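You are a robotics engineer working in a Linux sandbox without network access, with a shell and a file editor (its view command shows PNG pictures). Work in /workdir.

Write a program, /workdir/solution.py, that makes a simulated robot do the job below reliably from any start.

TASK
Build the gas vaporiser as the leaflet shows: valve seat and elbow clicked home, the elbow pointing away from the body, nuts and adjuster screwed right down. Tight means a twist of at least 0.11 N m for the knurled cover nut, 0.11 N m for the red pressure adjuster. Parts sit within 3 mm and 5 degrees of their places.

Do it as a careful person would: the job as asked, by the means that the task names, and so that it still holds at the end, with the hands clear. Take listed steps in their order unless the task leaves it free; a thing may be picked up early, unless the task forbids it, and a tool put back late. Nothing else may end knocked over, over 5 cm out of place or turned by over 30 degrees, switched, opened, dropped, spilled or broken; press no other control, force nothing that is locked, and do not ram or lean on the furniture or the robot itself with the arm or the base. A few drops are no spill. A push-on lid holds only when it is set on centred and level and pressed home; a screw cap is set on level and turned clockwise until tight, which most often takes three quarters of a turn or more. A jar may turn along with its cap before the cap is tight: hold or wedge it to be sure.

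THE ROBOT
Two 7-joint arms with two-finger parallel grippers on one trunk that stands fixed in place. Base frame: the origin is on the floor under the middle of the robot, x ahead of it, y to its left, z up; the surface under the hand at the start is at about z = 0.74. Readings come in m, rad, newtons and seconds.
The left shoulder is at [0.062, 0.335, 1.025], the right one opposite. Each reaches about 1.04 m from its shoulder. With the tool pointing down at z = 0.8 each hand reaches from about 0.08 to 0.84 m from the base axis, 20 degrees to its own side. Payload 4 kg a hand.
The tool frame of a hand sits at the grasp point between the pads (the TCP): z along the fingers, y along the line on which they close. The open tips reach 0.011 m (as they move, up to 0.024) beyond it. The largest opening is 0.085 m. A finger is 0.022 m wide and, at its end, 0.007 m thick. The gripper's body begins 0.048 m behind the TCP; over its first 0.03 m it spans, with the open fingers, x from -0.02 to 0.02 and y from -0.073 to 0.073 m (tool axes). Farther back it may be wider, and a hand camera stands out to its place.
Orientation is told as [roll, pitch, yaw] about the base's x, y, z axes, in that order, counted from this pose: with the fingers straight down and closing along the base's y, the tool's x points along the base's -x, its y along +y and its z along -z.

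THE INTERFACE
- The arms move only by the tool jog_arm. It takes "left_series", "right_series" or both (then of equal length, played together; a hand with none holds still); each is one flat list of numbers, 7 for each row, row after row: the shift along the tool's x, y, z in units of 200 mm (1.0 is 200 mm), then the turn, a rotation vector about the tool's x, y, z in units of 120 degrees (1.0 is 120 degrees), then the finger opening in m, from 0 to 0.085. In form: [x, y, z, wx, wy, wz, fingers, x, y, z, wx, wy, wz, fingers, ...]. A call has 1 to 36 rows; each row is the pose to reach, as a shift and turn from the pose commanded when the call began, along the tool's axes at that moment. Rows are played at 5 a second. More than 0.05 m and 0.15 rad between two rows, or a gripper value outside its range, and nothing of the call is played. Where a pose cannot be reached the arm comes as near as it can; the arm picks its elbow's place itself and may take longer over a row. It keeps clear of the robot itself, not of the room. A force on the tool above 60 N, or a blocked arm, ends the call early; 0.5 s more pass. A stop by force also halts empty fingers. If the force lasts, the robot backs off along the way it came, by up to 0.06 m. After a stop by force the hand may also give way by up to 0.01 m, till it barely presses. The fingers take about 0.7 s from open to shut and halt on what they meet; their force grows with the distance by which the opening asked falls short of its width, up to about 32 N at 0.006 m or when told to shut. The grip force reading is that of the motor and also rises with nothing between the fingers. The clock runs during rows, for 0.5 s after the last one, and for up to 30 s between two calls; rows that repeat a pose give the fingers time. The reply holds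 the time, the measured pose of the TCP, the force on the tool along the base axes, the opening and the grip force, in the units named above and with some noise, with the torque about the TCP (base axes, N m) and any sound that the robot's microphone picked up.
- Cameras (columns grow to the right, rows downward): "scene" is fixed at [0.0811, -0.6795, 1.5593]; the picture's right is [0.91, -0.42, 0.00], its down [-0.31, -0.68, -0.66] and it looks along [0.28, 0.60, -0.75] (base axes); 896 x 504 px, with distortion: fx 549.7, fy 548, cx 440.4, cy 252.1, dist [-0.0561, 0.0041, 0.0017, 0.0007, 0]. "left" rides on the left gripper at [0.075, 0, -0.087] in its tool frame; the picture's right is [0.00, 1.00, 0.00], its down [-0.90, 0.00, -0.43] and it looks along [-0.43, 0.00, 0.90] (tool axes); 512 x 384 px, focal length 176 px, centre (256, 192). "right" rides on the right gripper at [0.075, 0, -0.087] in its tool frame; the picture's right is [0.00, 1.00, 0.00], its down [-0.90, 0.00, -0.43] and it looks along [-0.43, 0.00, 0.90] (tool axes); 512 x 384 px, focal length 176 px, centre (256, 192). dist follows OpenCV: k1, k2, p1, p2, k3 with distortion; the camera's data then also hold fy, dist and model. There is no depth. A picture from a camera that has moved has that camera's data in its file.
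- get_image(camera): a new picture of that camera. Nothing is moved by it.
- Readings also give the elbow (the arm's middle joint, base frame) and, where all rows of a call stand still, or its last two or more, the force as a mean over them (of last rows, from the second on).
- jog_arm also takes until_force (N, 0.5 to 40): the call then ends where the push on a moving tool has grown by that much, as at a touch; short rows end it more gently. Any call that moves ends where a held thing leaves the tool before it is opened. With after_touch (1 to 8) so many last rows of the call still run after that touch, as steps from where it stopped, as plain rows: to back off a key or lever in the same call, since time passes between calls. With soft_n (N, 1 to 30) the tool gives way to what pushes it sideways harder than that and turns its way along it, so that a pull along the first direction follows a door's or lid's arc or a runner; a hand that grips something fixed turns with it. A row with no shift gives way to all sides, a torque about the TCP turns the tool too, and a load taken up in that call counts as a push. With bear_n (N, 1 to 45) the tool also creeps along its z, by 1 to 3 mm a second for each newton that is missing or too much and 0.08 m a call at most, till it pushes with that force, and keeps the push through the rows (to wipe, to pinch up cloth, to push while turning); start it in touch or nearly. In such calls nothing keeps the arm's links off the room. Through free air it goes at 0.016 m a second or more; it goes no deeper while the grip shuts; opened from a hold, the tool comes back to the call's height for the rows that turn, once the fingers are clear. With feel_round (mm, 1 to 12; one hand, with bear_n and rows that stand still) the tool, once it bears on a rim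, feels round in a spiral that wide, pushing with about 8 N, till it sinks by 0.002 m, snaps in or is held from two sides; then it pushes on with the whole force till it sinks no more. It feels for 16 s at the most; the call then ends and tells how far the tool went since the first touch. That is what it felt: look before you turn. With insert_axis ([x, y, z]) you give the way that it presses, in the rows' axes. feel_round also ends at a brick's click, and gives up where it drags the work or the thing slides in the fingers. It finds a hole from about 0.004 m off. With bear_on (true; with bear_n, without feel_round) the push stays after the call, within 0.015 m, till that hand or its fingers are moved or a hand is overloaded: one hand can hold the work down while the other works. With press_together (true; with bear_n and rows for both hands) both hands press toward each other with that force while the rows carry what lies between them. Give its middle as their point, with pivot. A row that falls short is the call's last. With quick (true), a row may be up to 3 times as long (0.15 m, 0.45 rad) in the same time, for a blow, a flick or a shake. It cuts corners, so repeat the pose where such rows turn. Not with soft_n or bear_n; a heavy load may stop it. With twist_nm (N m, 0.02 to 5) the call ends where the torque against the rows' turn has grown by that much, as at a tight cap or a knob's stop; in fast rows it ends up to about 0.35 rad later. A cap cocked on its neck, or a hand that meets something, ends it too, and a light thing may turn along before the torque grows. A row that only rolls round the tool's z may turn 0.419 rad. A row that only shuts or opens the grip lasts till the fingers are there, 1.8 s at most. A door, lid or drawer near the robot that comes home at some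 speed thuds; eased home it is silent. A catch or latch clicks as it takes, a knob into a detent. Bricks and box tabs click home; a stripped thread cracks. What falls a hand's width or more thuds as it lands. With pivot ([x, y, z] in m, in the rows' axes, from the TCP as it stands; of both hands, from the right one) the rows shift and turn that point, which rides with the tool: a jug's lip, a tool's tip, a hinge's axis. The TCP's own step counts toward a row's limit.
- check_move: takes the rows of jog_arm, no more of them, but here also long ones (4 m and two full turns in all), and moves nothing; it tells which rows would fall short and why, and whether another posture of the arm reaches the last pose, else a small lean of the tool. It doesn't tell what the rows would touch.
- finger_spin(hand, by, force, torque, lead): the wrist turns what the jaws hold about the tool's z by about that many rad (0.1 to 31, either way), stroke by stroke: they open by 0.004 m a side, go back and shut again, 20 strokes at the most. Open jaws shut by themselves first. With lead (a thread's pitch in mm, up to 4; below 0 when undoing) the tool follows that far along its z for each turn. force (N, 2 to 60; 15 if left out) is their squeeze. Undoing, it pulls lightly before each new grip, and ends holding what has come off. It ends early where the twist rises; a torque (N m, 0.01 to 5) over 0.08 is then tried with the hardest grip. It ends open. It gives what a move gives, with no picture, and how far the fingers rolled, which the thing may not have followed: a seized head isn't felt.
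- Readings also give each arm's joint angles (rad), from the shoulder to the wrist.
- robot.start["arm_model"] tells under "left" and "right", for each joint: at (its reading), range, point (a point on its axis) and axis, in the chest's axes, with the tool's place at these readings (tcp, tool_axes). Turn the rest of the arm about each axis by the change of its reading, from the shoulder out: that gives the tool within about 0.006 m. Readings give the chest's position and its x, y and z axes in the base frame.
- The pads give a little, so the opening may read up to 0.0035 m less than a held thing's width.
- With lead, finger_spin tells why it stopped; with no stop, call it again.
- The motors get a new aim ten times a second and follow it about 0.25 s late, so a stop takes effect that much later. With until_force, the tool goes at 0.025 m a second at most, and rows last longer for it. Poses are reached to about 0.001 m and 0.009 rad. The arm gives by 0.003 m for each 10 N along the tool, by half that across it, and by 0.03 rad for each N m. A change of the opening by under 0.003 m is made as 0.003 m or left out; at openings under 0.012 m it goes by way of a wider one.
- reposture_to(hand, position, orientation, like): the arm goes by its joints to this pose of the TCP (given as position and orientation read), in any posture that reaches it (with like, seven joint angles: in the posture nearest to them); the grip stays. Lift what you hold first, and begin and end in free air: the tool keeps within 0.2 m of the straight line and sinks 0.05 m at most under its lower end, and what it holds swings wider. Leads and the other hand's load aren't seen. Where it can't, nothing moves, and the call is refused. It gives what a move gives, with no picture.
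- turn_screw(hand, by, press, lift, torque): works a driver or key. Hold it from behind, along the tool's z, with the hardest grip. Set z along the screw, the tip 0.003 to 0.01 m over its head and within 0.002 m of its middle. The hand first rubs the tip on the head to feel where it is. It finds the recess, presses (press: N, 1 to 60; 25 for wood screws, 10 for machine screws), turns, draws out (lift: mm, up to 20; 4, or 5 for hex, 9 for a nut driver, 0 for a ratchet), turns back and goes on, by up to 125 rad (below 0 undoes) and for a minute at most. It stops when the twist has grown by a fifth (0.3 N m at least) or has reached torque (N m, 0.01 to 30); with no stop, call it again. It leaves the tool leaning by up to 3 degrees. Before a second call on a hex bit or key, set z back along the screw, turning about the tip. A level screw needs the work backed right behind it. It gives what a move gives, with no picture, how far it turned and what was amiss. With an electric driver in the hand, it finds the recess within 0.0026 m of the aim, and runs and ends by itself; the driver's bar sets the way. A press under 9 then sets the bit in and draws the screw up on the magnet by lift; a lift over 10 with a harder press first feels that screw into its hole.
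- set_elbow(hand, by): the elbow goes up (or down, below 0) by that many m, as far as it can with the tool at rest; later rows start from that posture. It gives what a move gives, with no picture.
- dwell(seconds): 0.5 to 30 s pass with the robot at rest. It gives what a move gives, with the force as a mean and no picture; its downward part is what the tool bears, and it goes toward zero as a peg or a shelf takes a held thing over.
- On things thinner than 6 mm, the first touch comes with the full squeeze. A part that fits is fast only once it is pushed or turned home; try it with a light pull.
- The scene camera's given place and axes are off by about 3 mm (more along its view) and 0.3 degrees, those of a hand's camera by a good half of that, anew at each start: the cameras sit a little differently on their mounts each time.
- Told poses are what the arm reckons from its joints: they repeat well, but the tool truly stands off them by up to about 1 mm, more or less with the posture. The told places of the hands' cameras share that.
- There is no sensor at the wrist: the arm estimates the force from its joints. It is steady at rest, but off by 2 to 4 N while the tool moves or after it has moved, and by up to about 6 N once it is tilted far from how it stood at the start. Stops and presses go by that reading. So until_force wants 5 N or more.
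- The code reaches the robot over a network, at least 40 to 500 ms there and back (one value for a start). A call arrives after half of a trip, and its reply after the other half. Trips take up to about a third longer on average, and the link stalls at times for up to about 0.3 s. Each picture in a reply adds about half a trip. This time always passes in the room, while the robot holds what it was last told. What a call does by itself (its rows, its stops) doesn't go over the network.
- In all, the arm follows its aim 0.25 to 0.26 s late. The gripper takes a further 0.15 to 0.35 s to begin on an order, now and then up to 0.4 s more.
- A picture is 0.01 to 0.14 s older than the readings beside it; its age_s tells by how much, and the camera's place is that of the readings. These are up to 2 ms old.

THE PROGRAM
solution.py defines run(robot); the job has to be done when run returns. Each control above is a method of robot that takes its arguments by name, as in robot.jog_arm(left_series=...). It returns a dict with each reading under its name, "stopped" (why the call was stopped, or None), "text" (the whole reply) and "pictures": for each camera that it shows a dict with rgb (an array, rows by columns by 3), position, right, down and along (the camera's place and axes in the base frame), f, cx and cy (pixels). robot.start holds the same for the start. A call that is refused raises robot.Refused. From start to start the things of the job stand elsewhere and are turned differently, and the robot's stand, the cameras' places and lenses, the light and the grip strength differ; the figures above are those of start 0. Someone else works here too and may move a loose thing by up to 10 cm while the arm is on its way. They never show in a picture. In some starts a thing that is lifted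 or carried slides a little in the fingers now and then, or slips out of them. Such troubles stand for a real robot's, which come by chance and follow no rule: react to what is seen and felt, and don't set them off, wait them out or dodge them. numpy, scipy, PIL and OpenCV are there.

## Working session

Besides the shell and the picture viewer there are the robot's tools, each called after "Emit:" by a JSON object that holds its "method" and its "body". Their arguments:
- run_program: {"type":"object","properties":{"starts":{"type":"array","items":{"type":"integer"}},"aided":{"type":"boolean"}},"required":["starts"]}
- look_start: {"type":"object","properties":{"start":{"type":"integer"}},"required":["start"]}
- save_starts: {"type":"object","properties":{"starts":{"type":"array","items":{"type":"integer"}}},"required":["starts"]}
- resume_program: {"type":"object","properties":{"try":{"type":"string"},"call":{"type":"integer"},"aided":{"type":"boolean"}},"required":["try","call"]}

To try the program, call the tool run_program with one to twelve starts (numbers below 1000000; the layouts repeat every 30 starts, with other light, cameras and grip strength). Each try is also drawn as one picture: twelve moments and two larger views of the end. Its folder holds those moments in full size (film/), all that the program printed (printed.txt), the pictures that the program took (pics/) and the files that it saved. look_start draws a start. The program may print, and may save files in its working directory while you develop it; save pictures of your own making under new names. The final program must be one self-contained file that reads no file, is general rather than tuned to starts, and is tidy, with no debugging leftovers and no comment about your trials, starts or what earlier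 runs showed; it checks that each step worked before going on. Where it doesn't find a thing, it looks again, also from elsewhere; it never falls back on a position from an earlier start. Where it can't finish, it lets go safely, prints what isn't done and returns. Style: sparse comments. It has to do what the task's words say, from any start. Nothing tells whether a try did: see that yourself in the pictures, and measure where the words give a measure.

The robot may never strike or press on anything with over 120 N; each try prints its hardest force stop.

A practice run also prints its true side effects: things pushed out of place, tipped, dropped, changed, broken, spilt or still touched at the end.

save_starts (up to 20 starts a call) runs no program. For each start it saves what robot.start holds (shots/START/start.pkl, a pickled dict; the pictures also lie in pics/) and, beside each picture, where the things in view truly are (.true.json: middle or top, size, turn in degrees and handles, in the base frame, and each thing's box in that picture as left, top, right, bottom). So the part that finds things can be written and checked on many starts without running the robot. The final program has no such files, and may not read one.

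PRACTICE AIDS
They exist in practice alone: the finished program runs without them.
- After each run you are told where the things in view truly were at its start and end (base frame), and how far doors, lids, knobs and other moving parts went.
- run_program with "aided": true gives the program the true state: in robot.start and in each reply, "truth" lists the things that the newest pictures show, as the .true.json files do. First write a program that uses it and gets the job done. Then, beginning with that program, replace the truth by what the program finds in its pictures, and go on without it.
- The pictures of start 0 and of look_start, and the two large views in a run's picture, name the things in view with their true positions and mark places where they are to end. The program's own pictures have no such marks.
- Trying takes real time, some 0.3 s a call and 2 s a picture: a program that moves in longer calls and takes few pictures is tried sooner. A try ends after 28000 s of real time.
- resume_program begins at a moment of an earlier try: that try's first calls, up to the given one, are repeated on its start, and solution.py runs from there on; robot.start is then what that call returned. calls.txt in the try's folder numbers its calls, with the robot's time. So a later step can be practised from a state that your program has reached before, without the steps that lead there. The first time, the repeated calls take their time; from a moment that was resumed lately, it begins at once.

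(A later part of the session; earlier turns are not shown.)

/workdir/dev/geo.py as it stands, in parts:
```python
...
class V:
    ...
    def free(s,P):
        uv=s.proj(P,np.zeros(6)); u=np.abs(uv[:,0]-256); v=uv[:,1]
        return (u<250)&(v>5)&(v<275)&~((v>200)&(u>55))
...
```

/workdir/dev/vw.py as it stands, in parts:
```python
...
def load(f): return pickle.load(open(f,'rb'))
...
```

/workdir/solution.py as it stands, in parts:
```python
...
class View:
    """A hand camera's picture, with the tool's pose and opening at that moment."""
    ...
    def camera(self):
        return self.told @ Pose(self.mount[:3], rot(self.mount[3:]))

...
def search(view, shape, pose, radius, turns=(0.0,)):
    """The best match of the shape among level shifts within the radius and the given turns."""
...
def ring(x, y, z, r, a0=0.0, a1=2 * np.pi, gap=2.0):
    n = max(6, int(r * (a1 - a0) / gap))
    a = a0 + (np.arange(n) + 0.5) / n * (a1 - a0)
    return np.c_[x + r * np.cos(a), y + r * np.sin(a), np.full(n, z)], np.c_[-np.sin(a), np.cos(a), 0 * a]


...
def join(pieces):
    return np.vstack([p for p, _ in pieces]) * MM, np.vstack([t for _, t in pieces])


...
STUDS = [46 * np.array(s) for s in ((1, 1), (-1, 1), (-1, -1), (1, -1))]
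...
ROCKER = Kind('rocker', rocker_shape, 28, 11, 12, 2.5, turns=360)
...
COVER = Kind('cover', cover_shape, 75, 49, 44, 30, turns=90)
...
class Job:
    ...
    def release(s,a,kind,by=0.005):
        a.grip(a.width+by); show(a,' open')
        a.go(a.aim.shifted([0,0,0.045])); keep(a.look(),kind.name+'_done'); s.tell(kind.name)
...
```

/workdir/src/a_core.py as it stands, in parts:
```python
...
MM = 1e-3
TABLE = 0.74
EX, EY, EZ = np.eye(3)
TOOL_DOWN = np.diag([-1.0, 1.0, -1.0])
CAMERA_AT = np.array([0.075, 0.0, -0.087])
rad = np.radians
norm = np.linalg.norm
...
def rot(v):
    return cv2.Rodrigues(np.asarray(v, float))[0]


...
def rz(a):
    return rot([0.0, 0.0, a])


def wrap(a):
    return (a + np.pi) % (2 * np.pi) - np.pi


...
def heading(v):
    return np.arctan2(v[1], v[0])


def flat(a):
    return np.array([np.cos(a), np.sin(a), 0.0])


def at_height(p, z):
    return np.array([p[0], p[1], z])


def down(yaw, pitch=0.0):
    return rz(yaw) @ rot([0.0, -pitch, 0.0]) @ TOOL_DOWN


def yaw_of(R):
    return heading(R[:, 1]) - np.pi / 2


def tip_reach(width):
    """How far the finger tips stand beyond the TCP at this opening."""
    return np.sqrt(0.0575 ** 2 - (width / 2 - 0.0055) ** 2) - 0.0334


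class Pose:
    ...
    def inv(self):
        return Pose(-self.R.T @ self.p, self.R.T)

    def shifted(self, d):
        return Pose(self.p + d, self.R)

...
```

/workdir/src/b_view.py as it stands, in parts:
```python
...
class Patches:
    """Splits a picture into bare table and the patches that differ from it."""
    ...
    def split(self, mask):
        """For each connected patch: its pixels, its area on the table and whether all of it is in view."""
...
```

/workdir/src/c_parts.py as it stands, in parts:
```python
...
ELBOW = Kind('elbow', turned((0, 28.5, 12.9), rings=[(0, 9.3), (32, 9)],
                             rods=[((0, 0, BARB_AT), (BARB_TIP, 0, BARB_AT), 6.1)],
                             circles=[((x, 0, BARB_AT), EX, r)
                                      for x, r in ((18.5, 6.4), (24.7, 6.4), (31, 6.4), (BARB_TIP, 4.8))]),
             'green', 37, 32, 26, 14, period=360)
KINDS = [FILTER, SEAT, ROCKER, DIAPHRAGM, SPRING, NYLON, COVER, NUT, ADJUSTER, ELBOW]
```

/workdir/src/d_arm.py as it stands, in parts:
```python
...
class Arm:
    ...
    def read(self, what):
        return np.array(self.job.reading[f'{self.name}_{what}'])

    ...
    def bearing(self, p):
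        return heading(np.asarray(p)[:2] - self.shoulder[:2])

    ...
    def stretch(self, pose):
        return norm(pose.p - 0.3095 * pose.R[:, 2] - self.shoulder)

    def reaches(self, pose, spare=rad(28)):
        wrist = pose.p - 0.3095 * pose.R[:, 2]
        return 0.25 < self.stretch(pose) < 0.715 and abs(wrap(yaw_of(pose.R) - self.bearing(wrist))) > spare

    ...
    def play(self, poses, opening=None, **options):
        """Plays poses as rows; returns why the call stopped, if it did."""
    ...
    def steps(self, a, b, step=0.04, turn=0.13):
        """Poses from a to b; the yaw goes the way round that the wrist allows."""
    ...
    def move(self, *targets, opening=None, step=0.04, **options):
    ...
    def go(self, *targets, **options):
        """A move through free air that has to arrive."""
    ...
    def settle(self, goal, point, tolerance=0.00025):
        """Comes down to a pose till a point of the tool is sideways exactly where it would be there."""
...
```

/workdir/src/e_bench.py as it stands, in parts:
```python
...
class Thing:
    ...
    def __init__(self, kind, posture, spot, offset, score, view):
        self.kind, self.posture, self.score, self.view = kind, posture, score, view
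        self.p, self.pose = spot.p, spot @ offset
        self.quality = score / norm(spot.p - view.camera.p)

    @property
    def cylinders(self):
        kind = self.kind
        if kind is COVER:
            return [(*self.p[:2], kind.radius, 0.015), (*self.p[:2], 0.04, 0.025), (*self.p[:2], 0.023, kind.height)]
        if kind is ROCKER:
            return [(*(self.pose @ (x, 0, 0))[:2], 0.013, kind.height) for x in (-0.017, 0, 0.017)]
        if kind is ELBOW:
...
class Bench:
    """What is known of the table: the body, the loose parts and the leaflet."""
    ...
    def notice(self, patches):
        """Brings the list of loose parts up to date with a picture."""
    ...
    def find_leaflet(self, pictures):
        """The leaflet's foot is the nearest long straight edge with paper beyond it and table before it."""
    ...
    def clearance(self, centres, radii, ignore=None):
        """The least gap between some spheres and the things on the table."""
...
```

```bash
cd /workdir && python - <<'EOF'
s=open('src/d_arm.py').read()
s=s.replace('''            P = np.vstack([ring(0, 0, 0.008, r, gap=0.02)[0] for r in (kind.radius - 0.008, kind.radius / 2)])
            return np.c_[self.pose @ P, np.full(len(P), 0.008)]
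''','''            P = [ring(0, 0, 7, r, gap=14)[0] for r in np.arange(kind.rim[1] - 8, 0, -14)]
            P = np.vstack(P + [(*s, 7) for s in STUDS if kind is COVER]) * MM
            return np.c_[self.pose @ P, np.full(len(P), 0.008)]
''')
open('src/d_arm.py','w').write(s)
EOF
cat > src/f_job.py <<'EOF'


# ---------------------------------------------------------------- getting about, looking, taking

def lowest_tip(pose, width):
    return min((pose @ (x, y, tip_reach(width)))[2] for x in (-0.011, 0.011) for y in (-width / 2, width / 2))


def pinch(thing):
    """For a part in any posture: the middle and width of a grip, and the yaws at which it can be made."""
    kind, pose = thing.kind, thing.pose
    if kind is ELBOW and thing.posture != 'upright':
        return pose @ (0.0115, 0, 0.02), 0.049, pose.yaw + rad([90, 270])
    centre = pose @ (0, 0, (kind.tips + kind.height) / 2)
    if thing.posture == 'lying':
        return centre, kind.width, heading(pose.R[:, 2]) + rad([0, 180])
    if kind is ROCKER:
        centre = centre - 0.0135 * pose.R[:, 0]
    return centre, kind.width, pose.yaw + (rad([0, 180]) if kind.period == 360 else kind.turns)


def pivoted(point, R):
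    return Pose(point - R @ point, R)


class Hands:
    """Both arms over the bench."""

    def __init__(self, robot):
        self.robot, self.reading = robot, robot.start
        self.arms = [Arm(self, 'left'), Arm(self, 'right')]
        self.bench = Bench()
        self.active, self.last_seen = None, np.array([0.5, 0.0, TABLE])

    def use(self, arm):
        if self.active not in (None, arm):
            self.travel(self.active, self.active.parking)
        self.active = arm

    def cost(self, arm, pose, opening=None, ignore=None, body=True):
        """How awkward a pose is; infinite if it is out of reach or touches something."""
        if not arm.reaches(pose) or arm.stretch(pose.shifted(at_height((0, 0), TABLE + 0.1 - pose.p[2]))) > 0.728:
            return np.inf
        gap = self.bench.clearance(*arm.spheres([pose], opening), ignore, body)
        if gap < 0.002:
            return np.inf
        return (max(0, 1 - gap / 0.025) * 3 + (arm.winding(pose) / rad(150)) ** 4
                + ((arm.stretch(pose) - 0.48) / 0.24) ** 2 + 0.05 * abs(arm.winding(pose) - arm.winding(arm.aim)))

    def travel(self, arm, goal, opening=None, descend=True):
        """Rises as far as needed to pass over everything, goes across and, if asked to, down to the goal."""
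        for z in TABLE + np.arange(0.085, 0.33, 0.008):
            ends = [Pose(at_height(pose.p, max(z, pose.p[2])), pose.R) for pose in (arm.aim, goal)]
            path = ends[:1] + arm.steps(*ends, 0.015)
            gap = self.bench.clearance(*arm.spheres(path, max(arm.opening, opening or 0)))
            if gap > 0.012 and min(map(arm.stretch, path)) > 0.258:
                break
        if ends[0].p[2] > arm.aim.p[2] + 0.002:
            arm.go(ends[0], step=0.025)
        arm.go(*ends[1:], *[goal] * descend, opening=opening)

    def look_down(self, arm, point, height, yaw=None, opening=None):
        """A picture from straight above a point, or from as near to that as can be."""
        self.use(arm)
        yaw = yaw_of(arm.aim.R) if yaw is None else yaw
        inward = -flat(arm.bearing(point))
        options = []
        for turn in rad(np.arange(-180, 180, 15)):
            R = down(yaw + turn)
            for back, up in ((0, 0), (0, 0.02), (0, 0.04), (0.03, 0), (-0.04, 0), (0.03, 0.04), (0.07, 0.02), (0, 0.08)):
                pose = Pose(at_height(point, TABLE + height + up) + back * inward - R @ CAMERA_AT, R)
                options.append((0.4 * abs(turn) + 25 * up + 40 * abs(back), pose))
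        for _, pose in sorted(options, key=lambda option: option[0]):
            if arm.reaches(pose) and self.bench.clearance(*arm.spheres([pose], opening)) > 0.0125:
                self.travel(arm, pose, opening)
                return arm.look()
        raise Setback('there is no place from which to look')

    def nearest_arm(self, p):
        return min(self.arms, key=lambda arm: abs(norm(p[:2] - arm.shoulder[:2]) - 0.4) - 0.05 * (arm is self.active))

    def overview(self, p):
        arm = self.nearest_arm(p)
        return Patches(self.look_down(arm, p, 0.28, arm.side * np.pi / 2, 0.085))

    def survey(self):
        bench = self.bench
        for x in (0.5, 0.4):
            bench.pictures += [self.overview(np.array([x, y, TABLE])) for y in (-0.42, -0.26, -0.1, 0.1, 0.26, 0.42)]
            bench.leaflet = bench.find_leaflet(bench.pictures)
            bench.body = bench.find_body(bench.pictures)
            if bench.body is not None:
                for patches in bench.pictures:
                    bench.notice(patches)
                return
        raise Setback('the body was not found')

    def calibrate(self, arm):
        """Three pictures of the body from round about tell how the camera really sits on the hand."""
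        bench = self.bench
        for _ in range(3):
            self.find_body(arm)
            centre = bench.body.p - flat(arm.bearing(bench.body.p)) * max(0, arm.stretch(Pose(bench.body.p, TOOL_DOWN)) - 0.66)
            views = []
            for yaw in rad([90, 180, 270])[::arm.side] + arm.bearing(centre):
                self.travel(arm, Pose(centre + 0.095 * EZ, down(yaw)), 0.085)
                views.append(arm.look())
            body, share = fit(views, bench.shape, bench.body, [5e-3, 5e-3, 0, 0, 0, 0.1], (4, 4, 3, 3, 2, 2, 1.5, 1.5),
                              [2e-3] * 3 + [rad(0.2)] * 3)
            if share > 0.6:
                bench.body = body
                return
            arm.mount[:] = 0
        raise Setback(f'the {arm.name} camera does not show the body clearly')

    def fit_body(self, view):
        """Brings the body's pose up to date if the picture shows it where it was."""
        bench = self.bench
        body, _ = search(view, bench.shape, bench.body, 0.006, rad([-3, -1.5, 0, 1.5, 3]))
        body, share = fit([view], bench.shape, body, [2e-3, 2e-3, 5e-4, 0, 0, 0.03])
        if share > 0.55:
            bench.body = Pose(at_height(body.p, TABLE), body.R)
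        return share > 0.55

    def find_body(self, arm, yaw=None):
        """Looks at the body from above, and round about if it is no longer there. Returns the picture."""
        bench, last = self.bench, self.bench.body.p
        for shift in [(0, 0, 0), (0, 0, 0), 0.1 * EY, -0.1 * EY, -0.1 * EX, 0.1 * EX]:
            view = self.look_down(arm, bench.body.p, 0.19, yaw)
            if self.fit_body(view):
                return view
            moved = bench.find_body([Patches(self.look_down(arm, last + shift, 0.28, yaw))])
            bench.body = moved or bench.body
        raise Setback('the body was not found')

    def seek(self, kind):
        """The best known part of a kind; if there is none, looks from more and more places."""
        bench = self.bench
        alike = [thing.p for thing in bench.things if thing.kind.colours == kind.colours]
        places = [np.array([x, y, TABLE]) for x in (0.36, 0.5, 0.64) for y in np.arange(-0.48, 0.5, 0.16)]
        places = [self.last_seen] + sorted(places, key=lambda p: norm(p - self.last_seen))
        while True:
            found = [thing for thing in bench.things if thing.kind is kind]
            if found:
                return min(found, key=lambda thing: norm(thing.p - bench.body.p) - 2 * min(thing.score, 0.5))
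            if alike and (len(places) < 18 or kind not in bench.dropped):
                p = alike.pop()
                bench.notice(Patches(self.look_down(self.nearest_arm(p), p, 0.17)))
            elif places:
                bench.notice(self.overview(places.pop(0)))
            else:
                raise Setback(f'the {kind.name} was not found')

    def inspect(self, arm, thing, yaw=None):
        """The part as seen from close above; None if it is not there or is something else."""
        self.last_seen = thing.p
        view = self.look_down(arm, thing.p, 0.16 + thing.kind.radius / 3, yaw, min(0.085, pinch(thing)[1] + 0.016))
        self.bench.things.remove(thing)
        self.bench.notice(Patches(view))
        found = [new for new in self.bench.things
                 if new.view is view and new.kind is thing.kind and norm(new.p - thing.p) < 0.015 and new.score > 0.3]
        if not found:
            self.bench.things = [new for new in self.bench.things if new.kind is not thing.kind
                                 or new.score > 0.3 or norm(new.p - thing.p) > 0.015]
        return found[0] if found else None

    def take(self, arm, thing, grasp):
        """Comes down on a part, shuts the fingers on it and lifts it."""
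        width = pinch(thing)[1]
        self.travel(arm, grasp, min(0.085, width + 0.016), descend=False)
        if arm.feel(grasp, 8) and arm.tool.p[2] > grasp.p[2] + 0.002:
            raise Setback(f'a finger came down on something at the {thing.kind.name}')
        arm.grip(0)
        if not -0.003 < arm.width - width < 0.002:
            raise Setback(f'the fingers missed the {thing.kind.name}')
        self.bench.things.remove(thing)
        arm.hold = Hold(thing, arm.tool, arm.width)
        arm.rise(0.02)
        return arm.hold

    def in_hand(self, arm, view):
        """Where a picture shows the held part, in the tool's frame; raises if it has slid."""
        hold, hidden = arm.hold, view.held
        view.held = ()
        pose, _ = search(view, hold.kind.shape, view.tool @ hold.pose, 0.006)
        pose, share = fit([view], hold.kind.shape, pose, [1e-3, 1e-3, 0, 0, 0, 0.02 * bool(hold.kind.period)])
        view.held, pose = hidden, view.tool.inv() @ pose
        if share < 0.35 or norm(pose.p - hold.pose.p) > 0.0018:
            raise Setback(f'the {hold.kind.name} has slid in the fingers')
        return pose

    def set_down(self, arm, pose):
        """Lowers the held part till it stands on the table, with the tool near a pose, and lets go."""
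        hold = arm.hold
        self.travel(arm, pose, descend=False)
        arm.go(pose.shifted(0.02 * EZ), step=0.02)
        arm.feel(pose.shifted(-0.004 * EZ), 6, 0.002)
        self.last_seen = at_height(arm.tool @ hold.pose.p, TABLE)
        arm.release(0.014)
        arm.rise(0.05)
        self.bench.dropped.add(hold.kind)
        self.bench.notice(Patches(self.look_down(arm, self.last_seen, 0.17)))

    def relocate(self, arm, thing, suits):
        """Moves a part to a free spot, turned as needed, where it suits."""
        kind, (centre, width, yaws) = thing.kind, pinch(thing)
        tips = kind.tips if thing.posture == 'upright' else 0.003
        across = np.cross(flat(arm.bearing(centre)), EZ)
        options = []
        for lean in rad([0, 7, -7, 14, -14]):
            for yaw in yaws:
                grasp = Pose(centre, rot(lean * across) @ down(yaw)) @ Pose((0, 0, 0.005 - tip_reach(width)))
                grasp = grasp.shifted((TABLE + tips - lowest_tip(grasp, width)) * EZ)
                askew = abs(lean * grasp.R[:, 1] @ np.cross(across, EZ))
                options.append((self.cost(arm, grasp, width + 0.016, thing) + 8 * abs(lean) + 20 * askew, grasp))
        cost, grasp = min(options, key=lambda option: option[0])
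        spots = [np.array([x, y, TABLE]) for x in np.arange(0.3, 0.66, 0.025) for y in np.arange(-0.4, 0.4, 0.025)]
        for p in sorted(spots, key=lambda p: norm(p - thing.p) + norm(p - (0.48, 0, TABLE))) if cost < np.inf else ():
            if not self.bench.free(p, kind.radius + 0.01, thing):
                continue
            for turn in rad([0, 45, -45, 90, -90, 135, -135, 180]):
                carry = Pose(p - thing.p) @ pivoted(thing.p, rz(turn))
                if self.cost(arm, carry @ grasp, width + 0.016, thing) < 3 and suits(thing.carried(carry)):
                    hold = self.take(arm, thing, grasp)
                    return self.set_down(arm, carry @ hold.taken)
        raise Setback(f'the {kind.name} cannot be moved to a better place')

    def tilts(self, arm, thing):
        """Ways to take a fallen part with a leaning hand and give it a quarter turn: (cost, grasp, end)."""
        centre, width, yaws = pinch(thing)
        tops = [flat(heading(thing.pose.R[:, 2]))] if thing.posture == 'lying' else [flat(yaw) for yaw in yaws[::2]]
        ways = []
        for top in tops:
            quarter = pivoted(centre, rot(np.cross(top, EZ) * np.pi / 2))
            after = quarter @ thing.pose
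            foot = after.p[2] - (thing.posture != 'lying') * thing.kind.width / 2
            quarter = quarter.shifted((TABLE - foot) * EZ)
            for lean, side in ((rad(30), 1), (rad(60), -1)):
                z = -np.cos(lean) * EZ - np.sin(lean) * top
                x = side * (np.cos(lean) * top - np.sin(lean) * EZ)
                grasp = Pose(centre + (0.006 - tip_reach(width)) * z, np.c_[x, np.cross(z, x), z])
                grasp = grasp.shifted(max(0, TABLE + 0.0012 - lowest_tip(grasp, width)) * EZ)
                grasp = grasp.shifted(max(0, TABLE + 0.0005 - lowest_tip(quarter @ grasp, width)) * top)
                first = self.cost(arm, grasp, width + 0.016, thing.original)
                for turn in rad(np.arange(-180, 180, 30)) if first < np.inf else ():
                    end = pivoted(centre, rz(turn)) @ quarter @ grasp
                    path = arm.steps(grasp.shifted(0.05 * EZ), end.shifted(0.05 * EZ), turn=0.25)
                    if all(0.285 < arm.stretch(pose) < 0.715 for pose in path) \
                            and self.bench.clearance(*arm.spheres(path, width), thing.original) > 0.01:
                        ways.append((first + self.cost(arm, end, width + 0.016, thing.original) + 0.3 * abs(turn), grasp, end))
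        return sorted((way for way in ways if way[0] < np.inf), key=lambda way: way[0])

    def turn_up(self, arm, thing):
        """Stands a lying part up, or lays an upside-down one on its side."""
        for _, grasp, end in self.tilts(arm, thing)[:6]:
            if arm.can_follow([grasp.shifted(0.06 * EZ), grasp, end.shifted(0.05 * EZ), end]):
                self.take(arm, thing, grasp)
                return self.set_down(arm, end)
        return self.relocate(arm, thing, lambda there: norm(there.p - thing.p) + norm(there.pose.R - thing.pose.R) > 0.05
                             and any(way[0] < 2 for way in self.tilts(arm, there)))


# ---------------------------------------------------------------- the build

class Job(Hands):
    def plan(self, step, thing, arms):
        """The easiest way to take a standing part straight to its place: (cost, arm, grasp, the turn it gets)."""
        kind, options = step.kind, []
        for arm in arms:
            for side in (0, np.pi):
                grip = Pose((step.shift, 0, kind.tips + tip_reach(kind.width)), down(side))
                first, grasp = min(((self.cost(arm, pose, kind.width + 0.016, thing.original), pose) for pose in
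                                    (thing.pose @ Pose((0, 0, 0), rz(turn)) @ grip for turn in kind.turns)),
                                   key=lambda option: option[0])
                then = min(self.placing_cost(arm, step, turn, grip) for turn in step.turns)
                options.append((first + then + 0.4 * (arm is not self.active), arm, grasp))
        best = min(options, key=lambda option: option[0])
        return best[1:] if best[0] < np.inf else (None, None)

    def placing_cost(self, arm, step, turn, grip):
        high, low = (self.bench.body @ step.place(z, turn) @ grip for z in (step.entry + 0.04, step.home))
        return self.cost(arm, low, step.kind.width + 0.01, body=False) if arm.reaches(high) else np.inf

    def fetch(self, step):
        """Ends with the step's part upright in a hand that reaches its place."""
        for _ in range(14):
            thing = self.seek(step.kind)
            arm, grasp = self.plan(step, thing, self.arms) if thing.posture == 'upright' else (None, None)
            direct, arm = arm is not None, arm or self.nearest_arm(thing.p)
            thing = self.inspect(arm, thing, grasp and yaw_of(grasp.R))
            if thing is None:
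                continue
            if thing.posture != 'upright':
                self.turn_up(arm, thing)
                continue
            grasp = self.plan(step, thing, [arm])[1]
            if grasp:
                hold = self.take(arm, thing, grasp)
                if step.kind is ROCKER:
                    hold.pose.R = TOOL_DOWN @ rz(np.pi * (hold.pose.R[0, 0] > 0))
                hold.pose.p[1] = 0
                hold.pose.p[1] = self.in_hand(arm, arm.look()).p[1]
                return arm
            if direct or not self.plan(step, thing, self.arms)[0]:
                self.relocate(arm, thing, lambda there: self.plan(step, there, self.arms)[0])
        raise Setback(f'the {step.kind.name} could not be taken')

    def insert(self, arm, step):
        """Lowers the held part into its place, feeling round if it catches on the way in."""
        bench, hold = self.bench, arm.hold
        grip = hold.pose.inv()

        def foot():
            return (arm.tool @ hold.pose.p)[2] - TABLE

        for _ in range(3):
            turn = min(step.turns, key=lambda turn: self.placing_cost(arm, step, turn, grip))
            self.in_hand(arm, self.find_body(arm, yaw_of((bench.body @ step.place(0, turn) @ grip).R)))
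            if self.placing_cost(arm, step, turn, grip) == np.inf:
                raise Setback(f'the place of the {step.kind.name} is out of reach')
            goal = bench.body @ step.place(step.entry + 0.0025, turn) @ grip
            self.travel(arm, goal, descend=False)
            over = arm.aim
            self.in_hand(arm, arm.look())
            if not arm.feel(goal.shifted(0.004 * EZ)):
                arm.settle(goal, hold.pose.p)
                touched = arm.feel(arm.aim.shifted((step.rest - 0.003 - foot()) * EZ), step=0.001)
                if touched and foot() > step.rest + 0.0025:
                    arm.bear(8, feel_round=3)
                    arm.bear(1)
                if touched and abs(foot() - step.rest) < 0.0025:
                    return
            arm.go(Pose(at_height(arm.aim.p, over.p[2]), arm.aim.R), step=0.01)
        raise Setback(f'the {step.kind.name} does not go in')

    def click_home(self, arm, step):
        top = step.rest + step.kind.height
        turn = min(step.turns, key=lambda turn: 0)
        presses = [self.bench.body @ step.place(top + tip_reach(0), turn) @ Pose((0, 0, 0), down(side)) for side in (0, np.pi)]
        press = min(presses, key=lambda pose: self.cost(arm, pose, 0, body=False) + abs(arm.winding(pose) - arm.winding(arm.aim)))
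        self.travel(arm, press, 0, descend=False)
        arm.grip(0)
        if not arm.feel(press.shifted(-0.004 * EZ), 6, 0.002) or abs(arm.tool.p[2] - press.p[2]) > 0.004:
            raise Setback(f'the {step.kind.name} is not where it is to be pressed')
        for force in (32, 40, 45):
            arm.bear(force)
            clicked = re.search('heard:.*(snap|click)', self.reading['text'])
            if clicked:
                break
        arm.bear(1)
        arm.rise(0.04)
        if not clicked:
            raise Setback(f'the {step.kind.name} did not click')

    def screw_down(self, arm, step):
        """Runs the thread down, tightens it while pressing the body to the table, then tries the twist."""
        turns, travel = 0.0, (step.rest - step.home) / MM / step.lead
        while turns < travel + 4:
            rolled, seated = arm.spin(4 * np.pi, 0.08, step.lead)
            turns += max(0.25, rolled / (2 * np.pi))
            if seated:
                arm.grip(0)
                arm.bear(8)
                arm.play([arm.aim @ Pose((0, 0, 0), rz(rad(a))) for a in (0, 3, 6, 9, 12, 12)], bear_n=8)
                arm.bear(1)
                arm.grip(step.kind.width + 0.008)
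                if arm.spin(0.2, 0.13, step.lead)[1]:
                    return arm.rise(0.04)
        raise Setback(f'the {step.kind.name} does not come tight')

    def sits(self, arm, step, z):
        """Whether the picture from where the hand is shows the part in its place."""
        view = arm.look()
        self.fit_body(view)
        place = self.bench.body @ step.place(z)
        pose, _ = search(view, step.kind.shape, place, 0.004)
        pose, share = fit([view], step.kind.shape, pose, [1e-3, 1e-3, 0, 0, 0, 0.03 * bool(step.kind.period)])
        return share > 0.35 and norm(pose.p - place.p) < 0.0025 and abs(wrap(pose.yaw - place.yaw)) < rad(4)

    def install(self, step):
        arm = self.fetch(step)
        self.insert(arm, step)
        if step.lead:
            self.screw_down(arm, step)
        else:
            arm.release(0.008 if step.kind.rim else 0.005)
            arm.rise(0.04)
        if step.clicks:
            self.click_home(arm, step)
        self.bench.done.append(step)
        if not self.sits(arm, step, step.home):
            print(f'the {step.kind.name} does not look right')

    def recover(self, error):
        """Puts back what is still in the hand and gets clear."""
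        arm = self.active
        if isinstance(error, Dropped):
            self.bench.dropped.add(arm.hold.kind)
            self.last_seen = at_height(arm.tool.p, TABLE)
            arm.hold = None
        if arm.hold:
            self.set_down(arm, arm.hold.taken)
        elif arm.tool.p[2] < TABLE + 0.14:
            arm.grip(arm.width + 0.008)
            arm.rise(0.05)

    def attempt(self, action, *arguments):
        error = None
        for _ in range(8):
            try:
                if error:
                    self.recover(error)
                return action(*arguments)
            except Setback as setback:
                print(setback)
                error = setback
        raise error

    def build(self):
        for arm in self.arms:
            arm.repose(arm.parking)
        self.survey()
        for arm in self.arms[::-1]:
            self.calibrate(arm)
        for step in STEPS:
            self.attempt(self.install, step)


def run(robot):
    job = Job(robot)
    try:
        job.build()
    except (Setback, robot.Refused) as error:
        print('Not done:', ', '.join(step.kind.name for step in STEPS if step not in job.bench.done), f'({error})')
    if job.active:
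        job.travel(job.active, job.active.parking)
EOF
python - <<'EOF'
s=open('/workdir/src/e_bench.py').read()
s=s.replace('''        self.quality = score / norm(spot.p - view.camera.p)
''','''        self.quality = score / norm(spot.p - view.camera.p)
        self.original = self

    def carried(self, carry):
        """The same part as it would lie after a move."""
        other = copy.copy(self)
        other.p, other.pose = carry @ self.p, carry @ self.pose
        return other
''')
open('/workdir/src/e_bench.py','w').write(s)
s=open('/workdir/src/a_core.py').read()
s=s.replace('import re\n','import copy\nimport re\n')
open('/workdir/src/a_core.py','w').write(s)
EOF
cat > dev/log.py <<'EOF'


# ======== development hooks
import pickle, json, time, traceback, os
LOG=open('log.txt','w')
def log(*a): print(*a,file=LOG,flush=True)
print=log
NAMES={'filter':'bronze filter thimble','valve seat':'brass valve seat','rocker':'valve rocker','diaphragm':'orange bossed diaphragm','spring':'blue main spring','spring seat':'nylon spring seat','cover':'black tower cover','nut':'knurled cover nut','adjuster':'red pressure adjuster','elbow':'green outlet elbow'}
DEV=dict(n=0,truth=[],job=None,tag='')
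def mm(v): return '('+' '.join(f'{x/MM:.1f}' for x in v)+')'
class Spy:
    def __init__(s,robot): s.r=robot; s.start=robot.start; s.Refused=robot.Refused; s.calls=open('trace.txt','w'); s.n=0
    def __getattr__(s,name):
        def call(**kw):
            r=getattr(s.r,name)(**kw); s.n+=1
            if 'truth' in r: DEV['truth']=r['truth']
            j=DEV['job']; a=j and j.active
            extra=' / '.join(l for l in r['text'].split('\n') if not l.startswith(('left','right','time','chest'))) if name!='get_image' else ''
            opts={k:v for k,v in kw.items() if not k.endswith('series')}
            if a and a.name+'_position' in r:
                h=a.name; line=f"{s.n} {r['time']} {DEV['tag']} {name} {opts} {h} {r[h+'_position']} {r[h+'_orientation']} F{r[h+'_contact_force']} w{r[h+'_width']} q{np.round(r[h+'_joint angles'],1).tolist()} | {extra[:200]}"
                if a.hold:
                    tool=Pose(r[h+'_position'],Rotation.from_euler('xyz',r[h+'_orientation']).as_matrix()@TOOL_DOWN)
                    t=tr(a.hold.kind,tool.p)
                    if t: line+=f" || inhand {mm(tool.inv()@np.array(t['centre']))} tilt {t['tilt']} z {t['foot_top_z']}"
                s.calls.write(line+'\n'); s.calls.flush()
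                if 'heard' in r['text'] or name=='finger_spin' or 'feel_round' in kw or 'left the tool' in r['text']:
                    t=[t for t in DEV['truth'] if 'body' in t['name'] or norm(np.array(t['centre'][:2])-r[h+'_position'][:2])<0.02]
                    log('     ',r['time'],name,kw.get('bear_n',''),kw.get('torque',''),extra[:170].replace('the twist at the wrist rose to the torque asked for','TWIST'),'|',' '.join(f"{u['name'].split()[-1]} {u['yaw']:.0f} {u['foot_top_z'][0]}" for u in t if 'body' in u['name'] or u['name'] in (NAMES['nut'],NAMES['adjuster'])) if name=='finger_spin' else '')
            return r
        return call
def tr(kind,p):
    T=[t for t in DEV['truth'] if t['name']==NAMES[kind.name]]
    return min(T,key=lambda t:norm(np.array(t['centre'][:2])-p[:2])) if T else None
_look=Arm.look
def look(self):
    v=_look(self); DEV['n']+=1; v.n=DEV['n']; b=self.job.bench
    d=dict(pic=dict(f=v.f,cx=256.,cy=192.,position=v.told.p,right=v.told.R[:,0],down=v.told.R[:,1],along=v.told.R[:,2]),png=cv2.imencode('.png',v.rgb)[1],pose={'h':(v.tool.p,v.tool.R)},w={'h':v.width},mount=v.mount.copy(),truth=DEV['truth'],done=[STEPS.index(s) for s in b.done],body=b.body and (b.body.p,b.body.R),leaflet=b.leaflet and (b.leaflet[0].p,b.leaflet[0].R,b.leaflet[1]),hold=self.hold and (self.hold.kind.name,self.hold.pose.p.copy(),self.hold.pose.R.copy()),by=[f.name for f in traceback.extract_stack()[-7:-1]],tag=DEV['tag'])
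    os.makedirs('views',exist_ok=True); pickle.dump(d,open(f'views/{v.n:03d}.pkl','wb'))
    return v
Arm.look=look
_fit=fit
def fit(*a,**k):
    r=_fit(*a,**k); DEV['fit']=r; return r
def hook(cls,name,before=None,after=None):
    f=getattr(cls,name)
    def g(self,*a,**k):
        c=before(self,*a,**k) if before else None
        try: r=f(self,*a,**k)
        except Setback as e:
            if after: after(self,e,c,*a,**k)
            raise
        if after: after(self,r,c,*a,**k)
        return r
    setattr(cls,name,g)
def desc(t):
    u=tr(t.kind,t.p)
    return f"{t.kind.name} {t.posture} {t.p[:2].round(3)} s{t.score:.2f} v{t.view.n}"+(f" err{mm(t.p[:2]-u['centre'][:2])} tilt{u['tilt']}" if u else '')
def begin(j,step): DEV['tag']=step.kind.name.replace(' ','_'); log(f"== {j.reading['time']} {step.kind.name}")
hook(Job,'install',begin)
hook(Hands,'survey',None,lambda j,r,c:log('survey',j.reading['time'],j.bench.body and (j.bench.body.p[:2].round(3),round(np.degrees(j.bench.body.yaw))),j.bench.leaflet and (j.bench.leaflet[0].p[:2].round(3),round(j.bench.leaflet[1],2)),[f'{t.kind.name[-6:]} {t.score:.2f}' for t in j.bench.things]))
hook(Hands,'calibrate',None,lambda j,r,c,a:log('cal',a.name,mm(a.mount[:3]),np.degrees(a.mount[3:]).round(2),round(DEV['fit'][1],2),mm(j.bench.body.p[:2])))
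hook(Hands,'inspect',None,lambda j,r,c,a,t,*x:log('  inspect',a.name,desc(r) if isinstance(r,Thing) else f'{r} v{DEV["n"]} for {desc(t)}'))
hook(Hands,'in_hand',None,lambda j,r,c,a,v:log(f"    hand v{v.n} {mm(a.hold.pose.p)} d{mm((v.tool.inv()@DEV['fit'][0]).p[:2]-a.hold.pose.p[:2])} s{DEV['fit'][1]:.2f}"))
hook(Hands,'fit_body',lambda j,v:j.bench.body,lambda j,r,c,v:log(f"    body v{v.n} d{mm(DEV['fit'][0].p-c.p)} {np.degrees(DEV['fit'][0].yaw-c.yaw):.1f} s{DEV['fit'][1]:.2f}"))
hook(Hands,'relocate',lambda j,*a:log('  relocate'))
hook(Hands,'turn_up',lambda j,*a:log('  turn_up'))
hook(Hands,'set_down',lambda j,*a:log('  set_down'))
def felt(a,r,c,*x,**k):
    if a.hold and a.tool.p[2]>TABLE+0.035 and norm(a.tool.p[:2]-a.job.bench.body.p[:2])<0.1 and (r is not False or len(x)<2 and k): log('    foot',mm(a.job.bench.body.inv()@(a.tool@a.hold.pose.p)),r)
hook(Arm,'feel',None,felt); hook(Arm,'bear',None,felt)
def sat(j,r,c,a,step,z):
    place=j.bench.body@step.place(z); u=tr(step.kind,place.p)
    log(f"  sits {r} v{DEV['n']} d{mm(DEV['fit'][0].p[:2]-place.p[:2])} {np.degrees(wrap(DEV['fit'][0].yaw-place.yaw)):.1f} s{DEV['fit'][1]:.2f}",u and f"truth {mm((j.bench.body.inv()@np.array(u['centre']))[:2])} foot {(u['foot_top_z'][0]-TABLE)/MM:.0f} tilt {u['tilt']} yaw {np.degrees(wrap(rad(u['yaw'])-j.bench.body.yaw)):.0f}")
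hook(Job,'sits',None,sat)
_init=Hands.__init__
def init(self,robot): _init(self,robot); DEV['job']=self
Hands.__init__=init
_run=run
def run(robot):
    t=time.time()
    try: _run(Spy(robot))
    except Exception: log(traceback.format_exc())
    log('END',DEV['job'].reading['time'],'done',len(DEV['job'].bench.done),'real',round(time.time()-t))
EOF
cat > dev/quick.py <<'EOF'
def short(self,arm,step):
    arm.spin(2.3,0.08,step.lead); arm.rise(0.04)
Job.screw_down=short
EOF
cat >> dev/off.py <<'EOF'
def lv(run,n):
    d=pickle.load(open(glob.glob(f'/workdir/runs/{run}*/views/{n:03d}.pkl')[0],'rb')); d['pic']['rgb']=cv2.imdecode(d['png'],1)
    v=View(d['pic'],Pose(*d['pose']['h']),d['w']['h'],d['mount']); v.d=d; v.n=n
    b=Bench(); b.done=[STEPS[i] for i in d['done']]; b.body=d['body'] and Pose(*d['body']); b.leaflet=d['leaflet'] and (Pose(*d['leaflet'][:2]),d['leaflet'][2]); v.b=b
    return v
KN={k.name:k for k in KINDS}
EOF
cat > dev/mk.sh <<'EOF'
#!/bin/bash
cd /workdir; cat src/[a-y]_*.py "$@" > solution.py; python -c "exec(open('solution.py').read().replace(\"open('log.txt','w')\",'None'))"
EOF
bash dev/mk.sh dev/log.py dev/quick.py; wc -l src/*
```

```text
   91 src/a_core.py
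  270 src/b_view.py
  130 src/c_parts.py
  193 src/d_arm.py
  209 src/e_bench.py
  436 src/f_job.py
 1329 total
```

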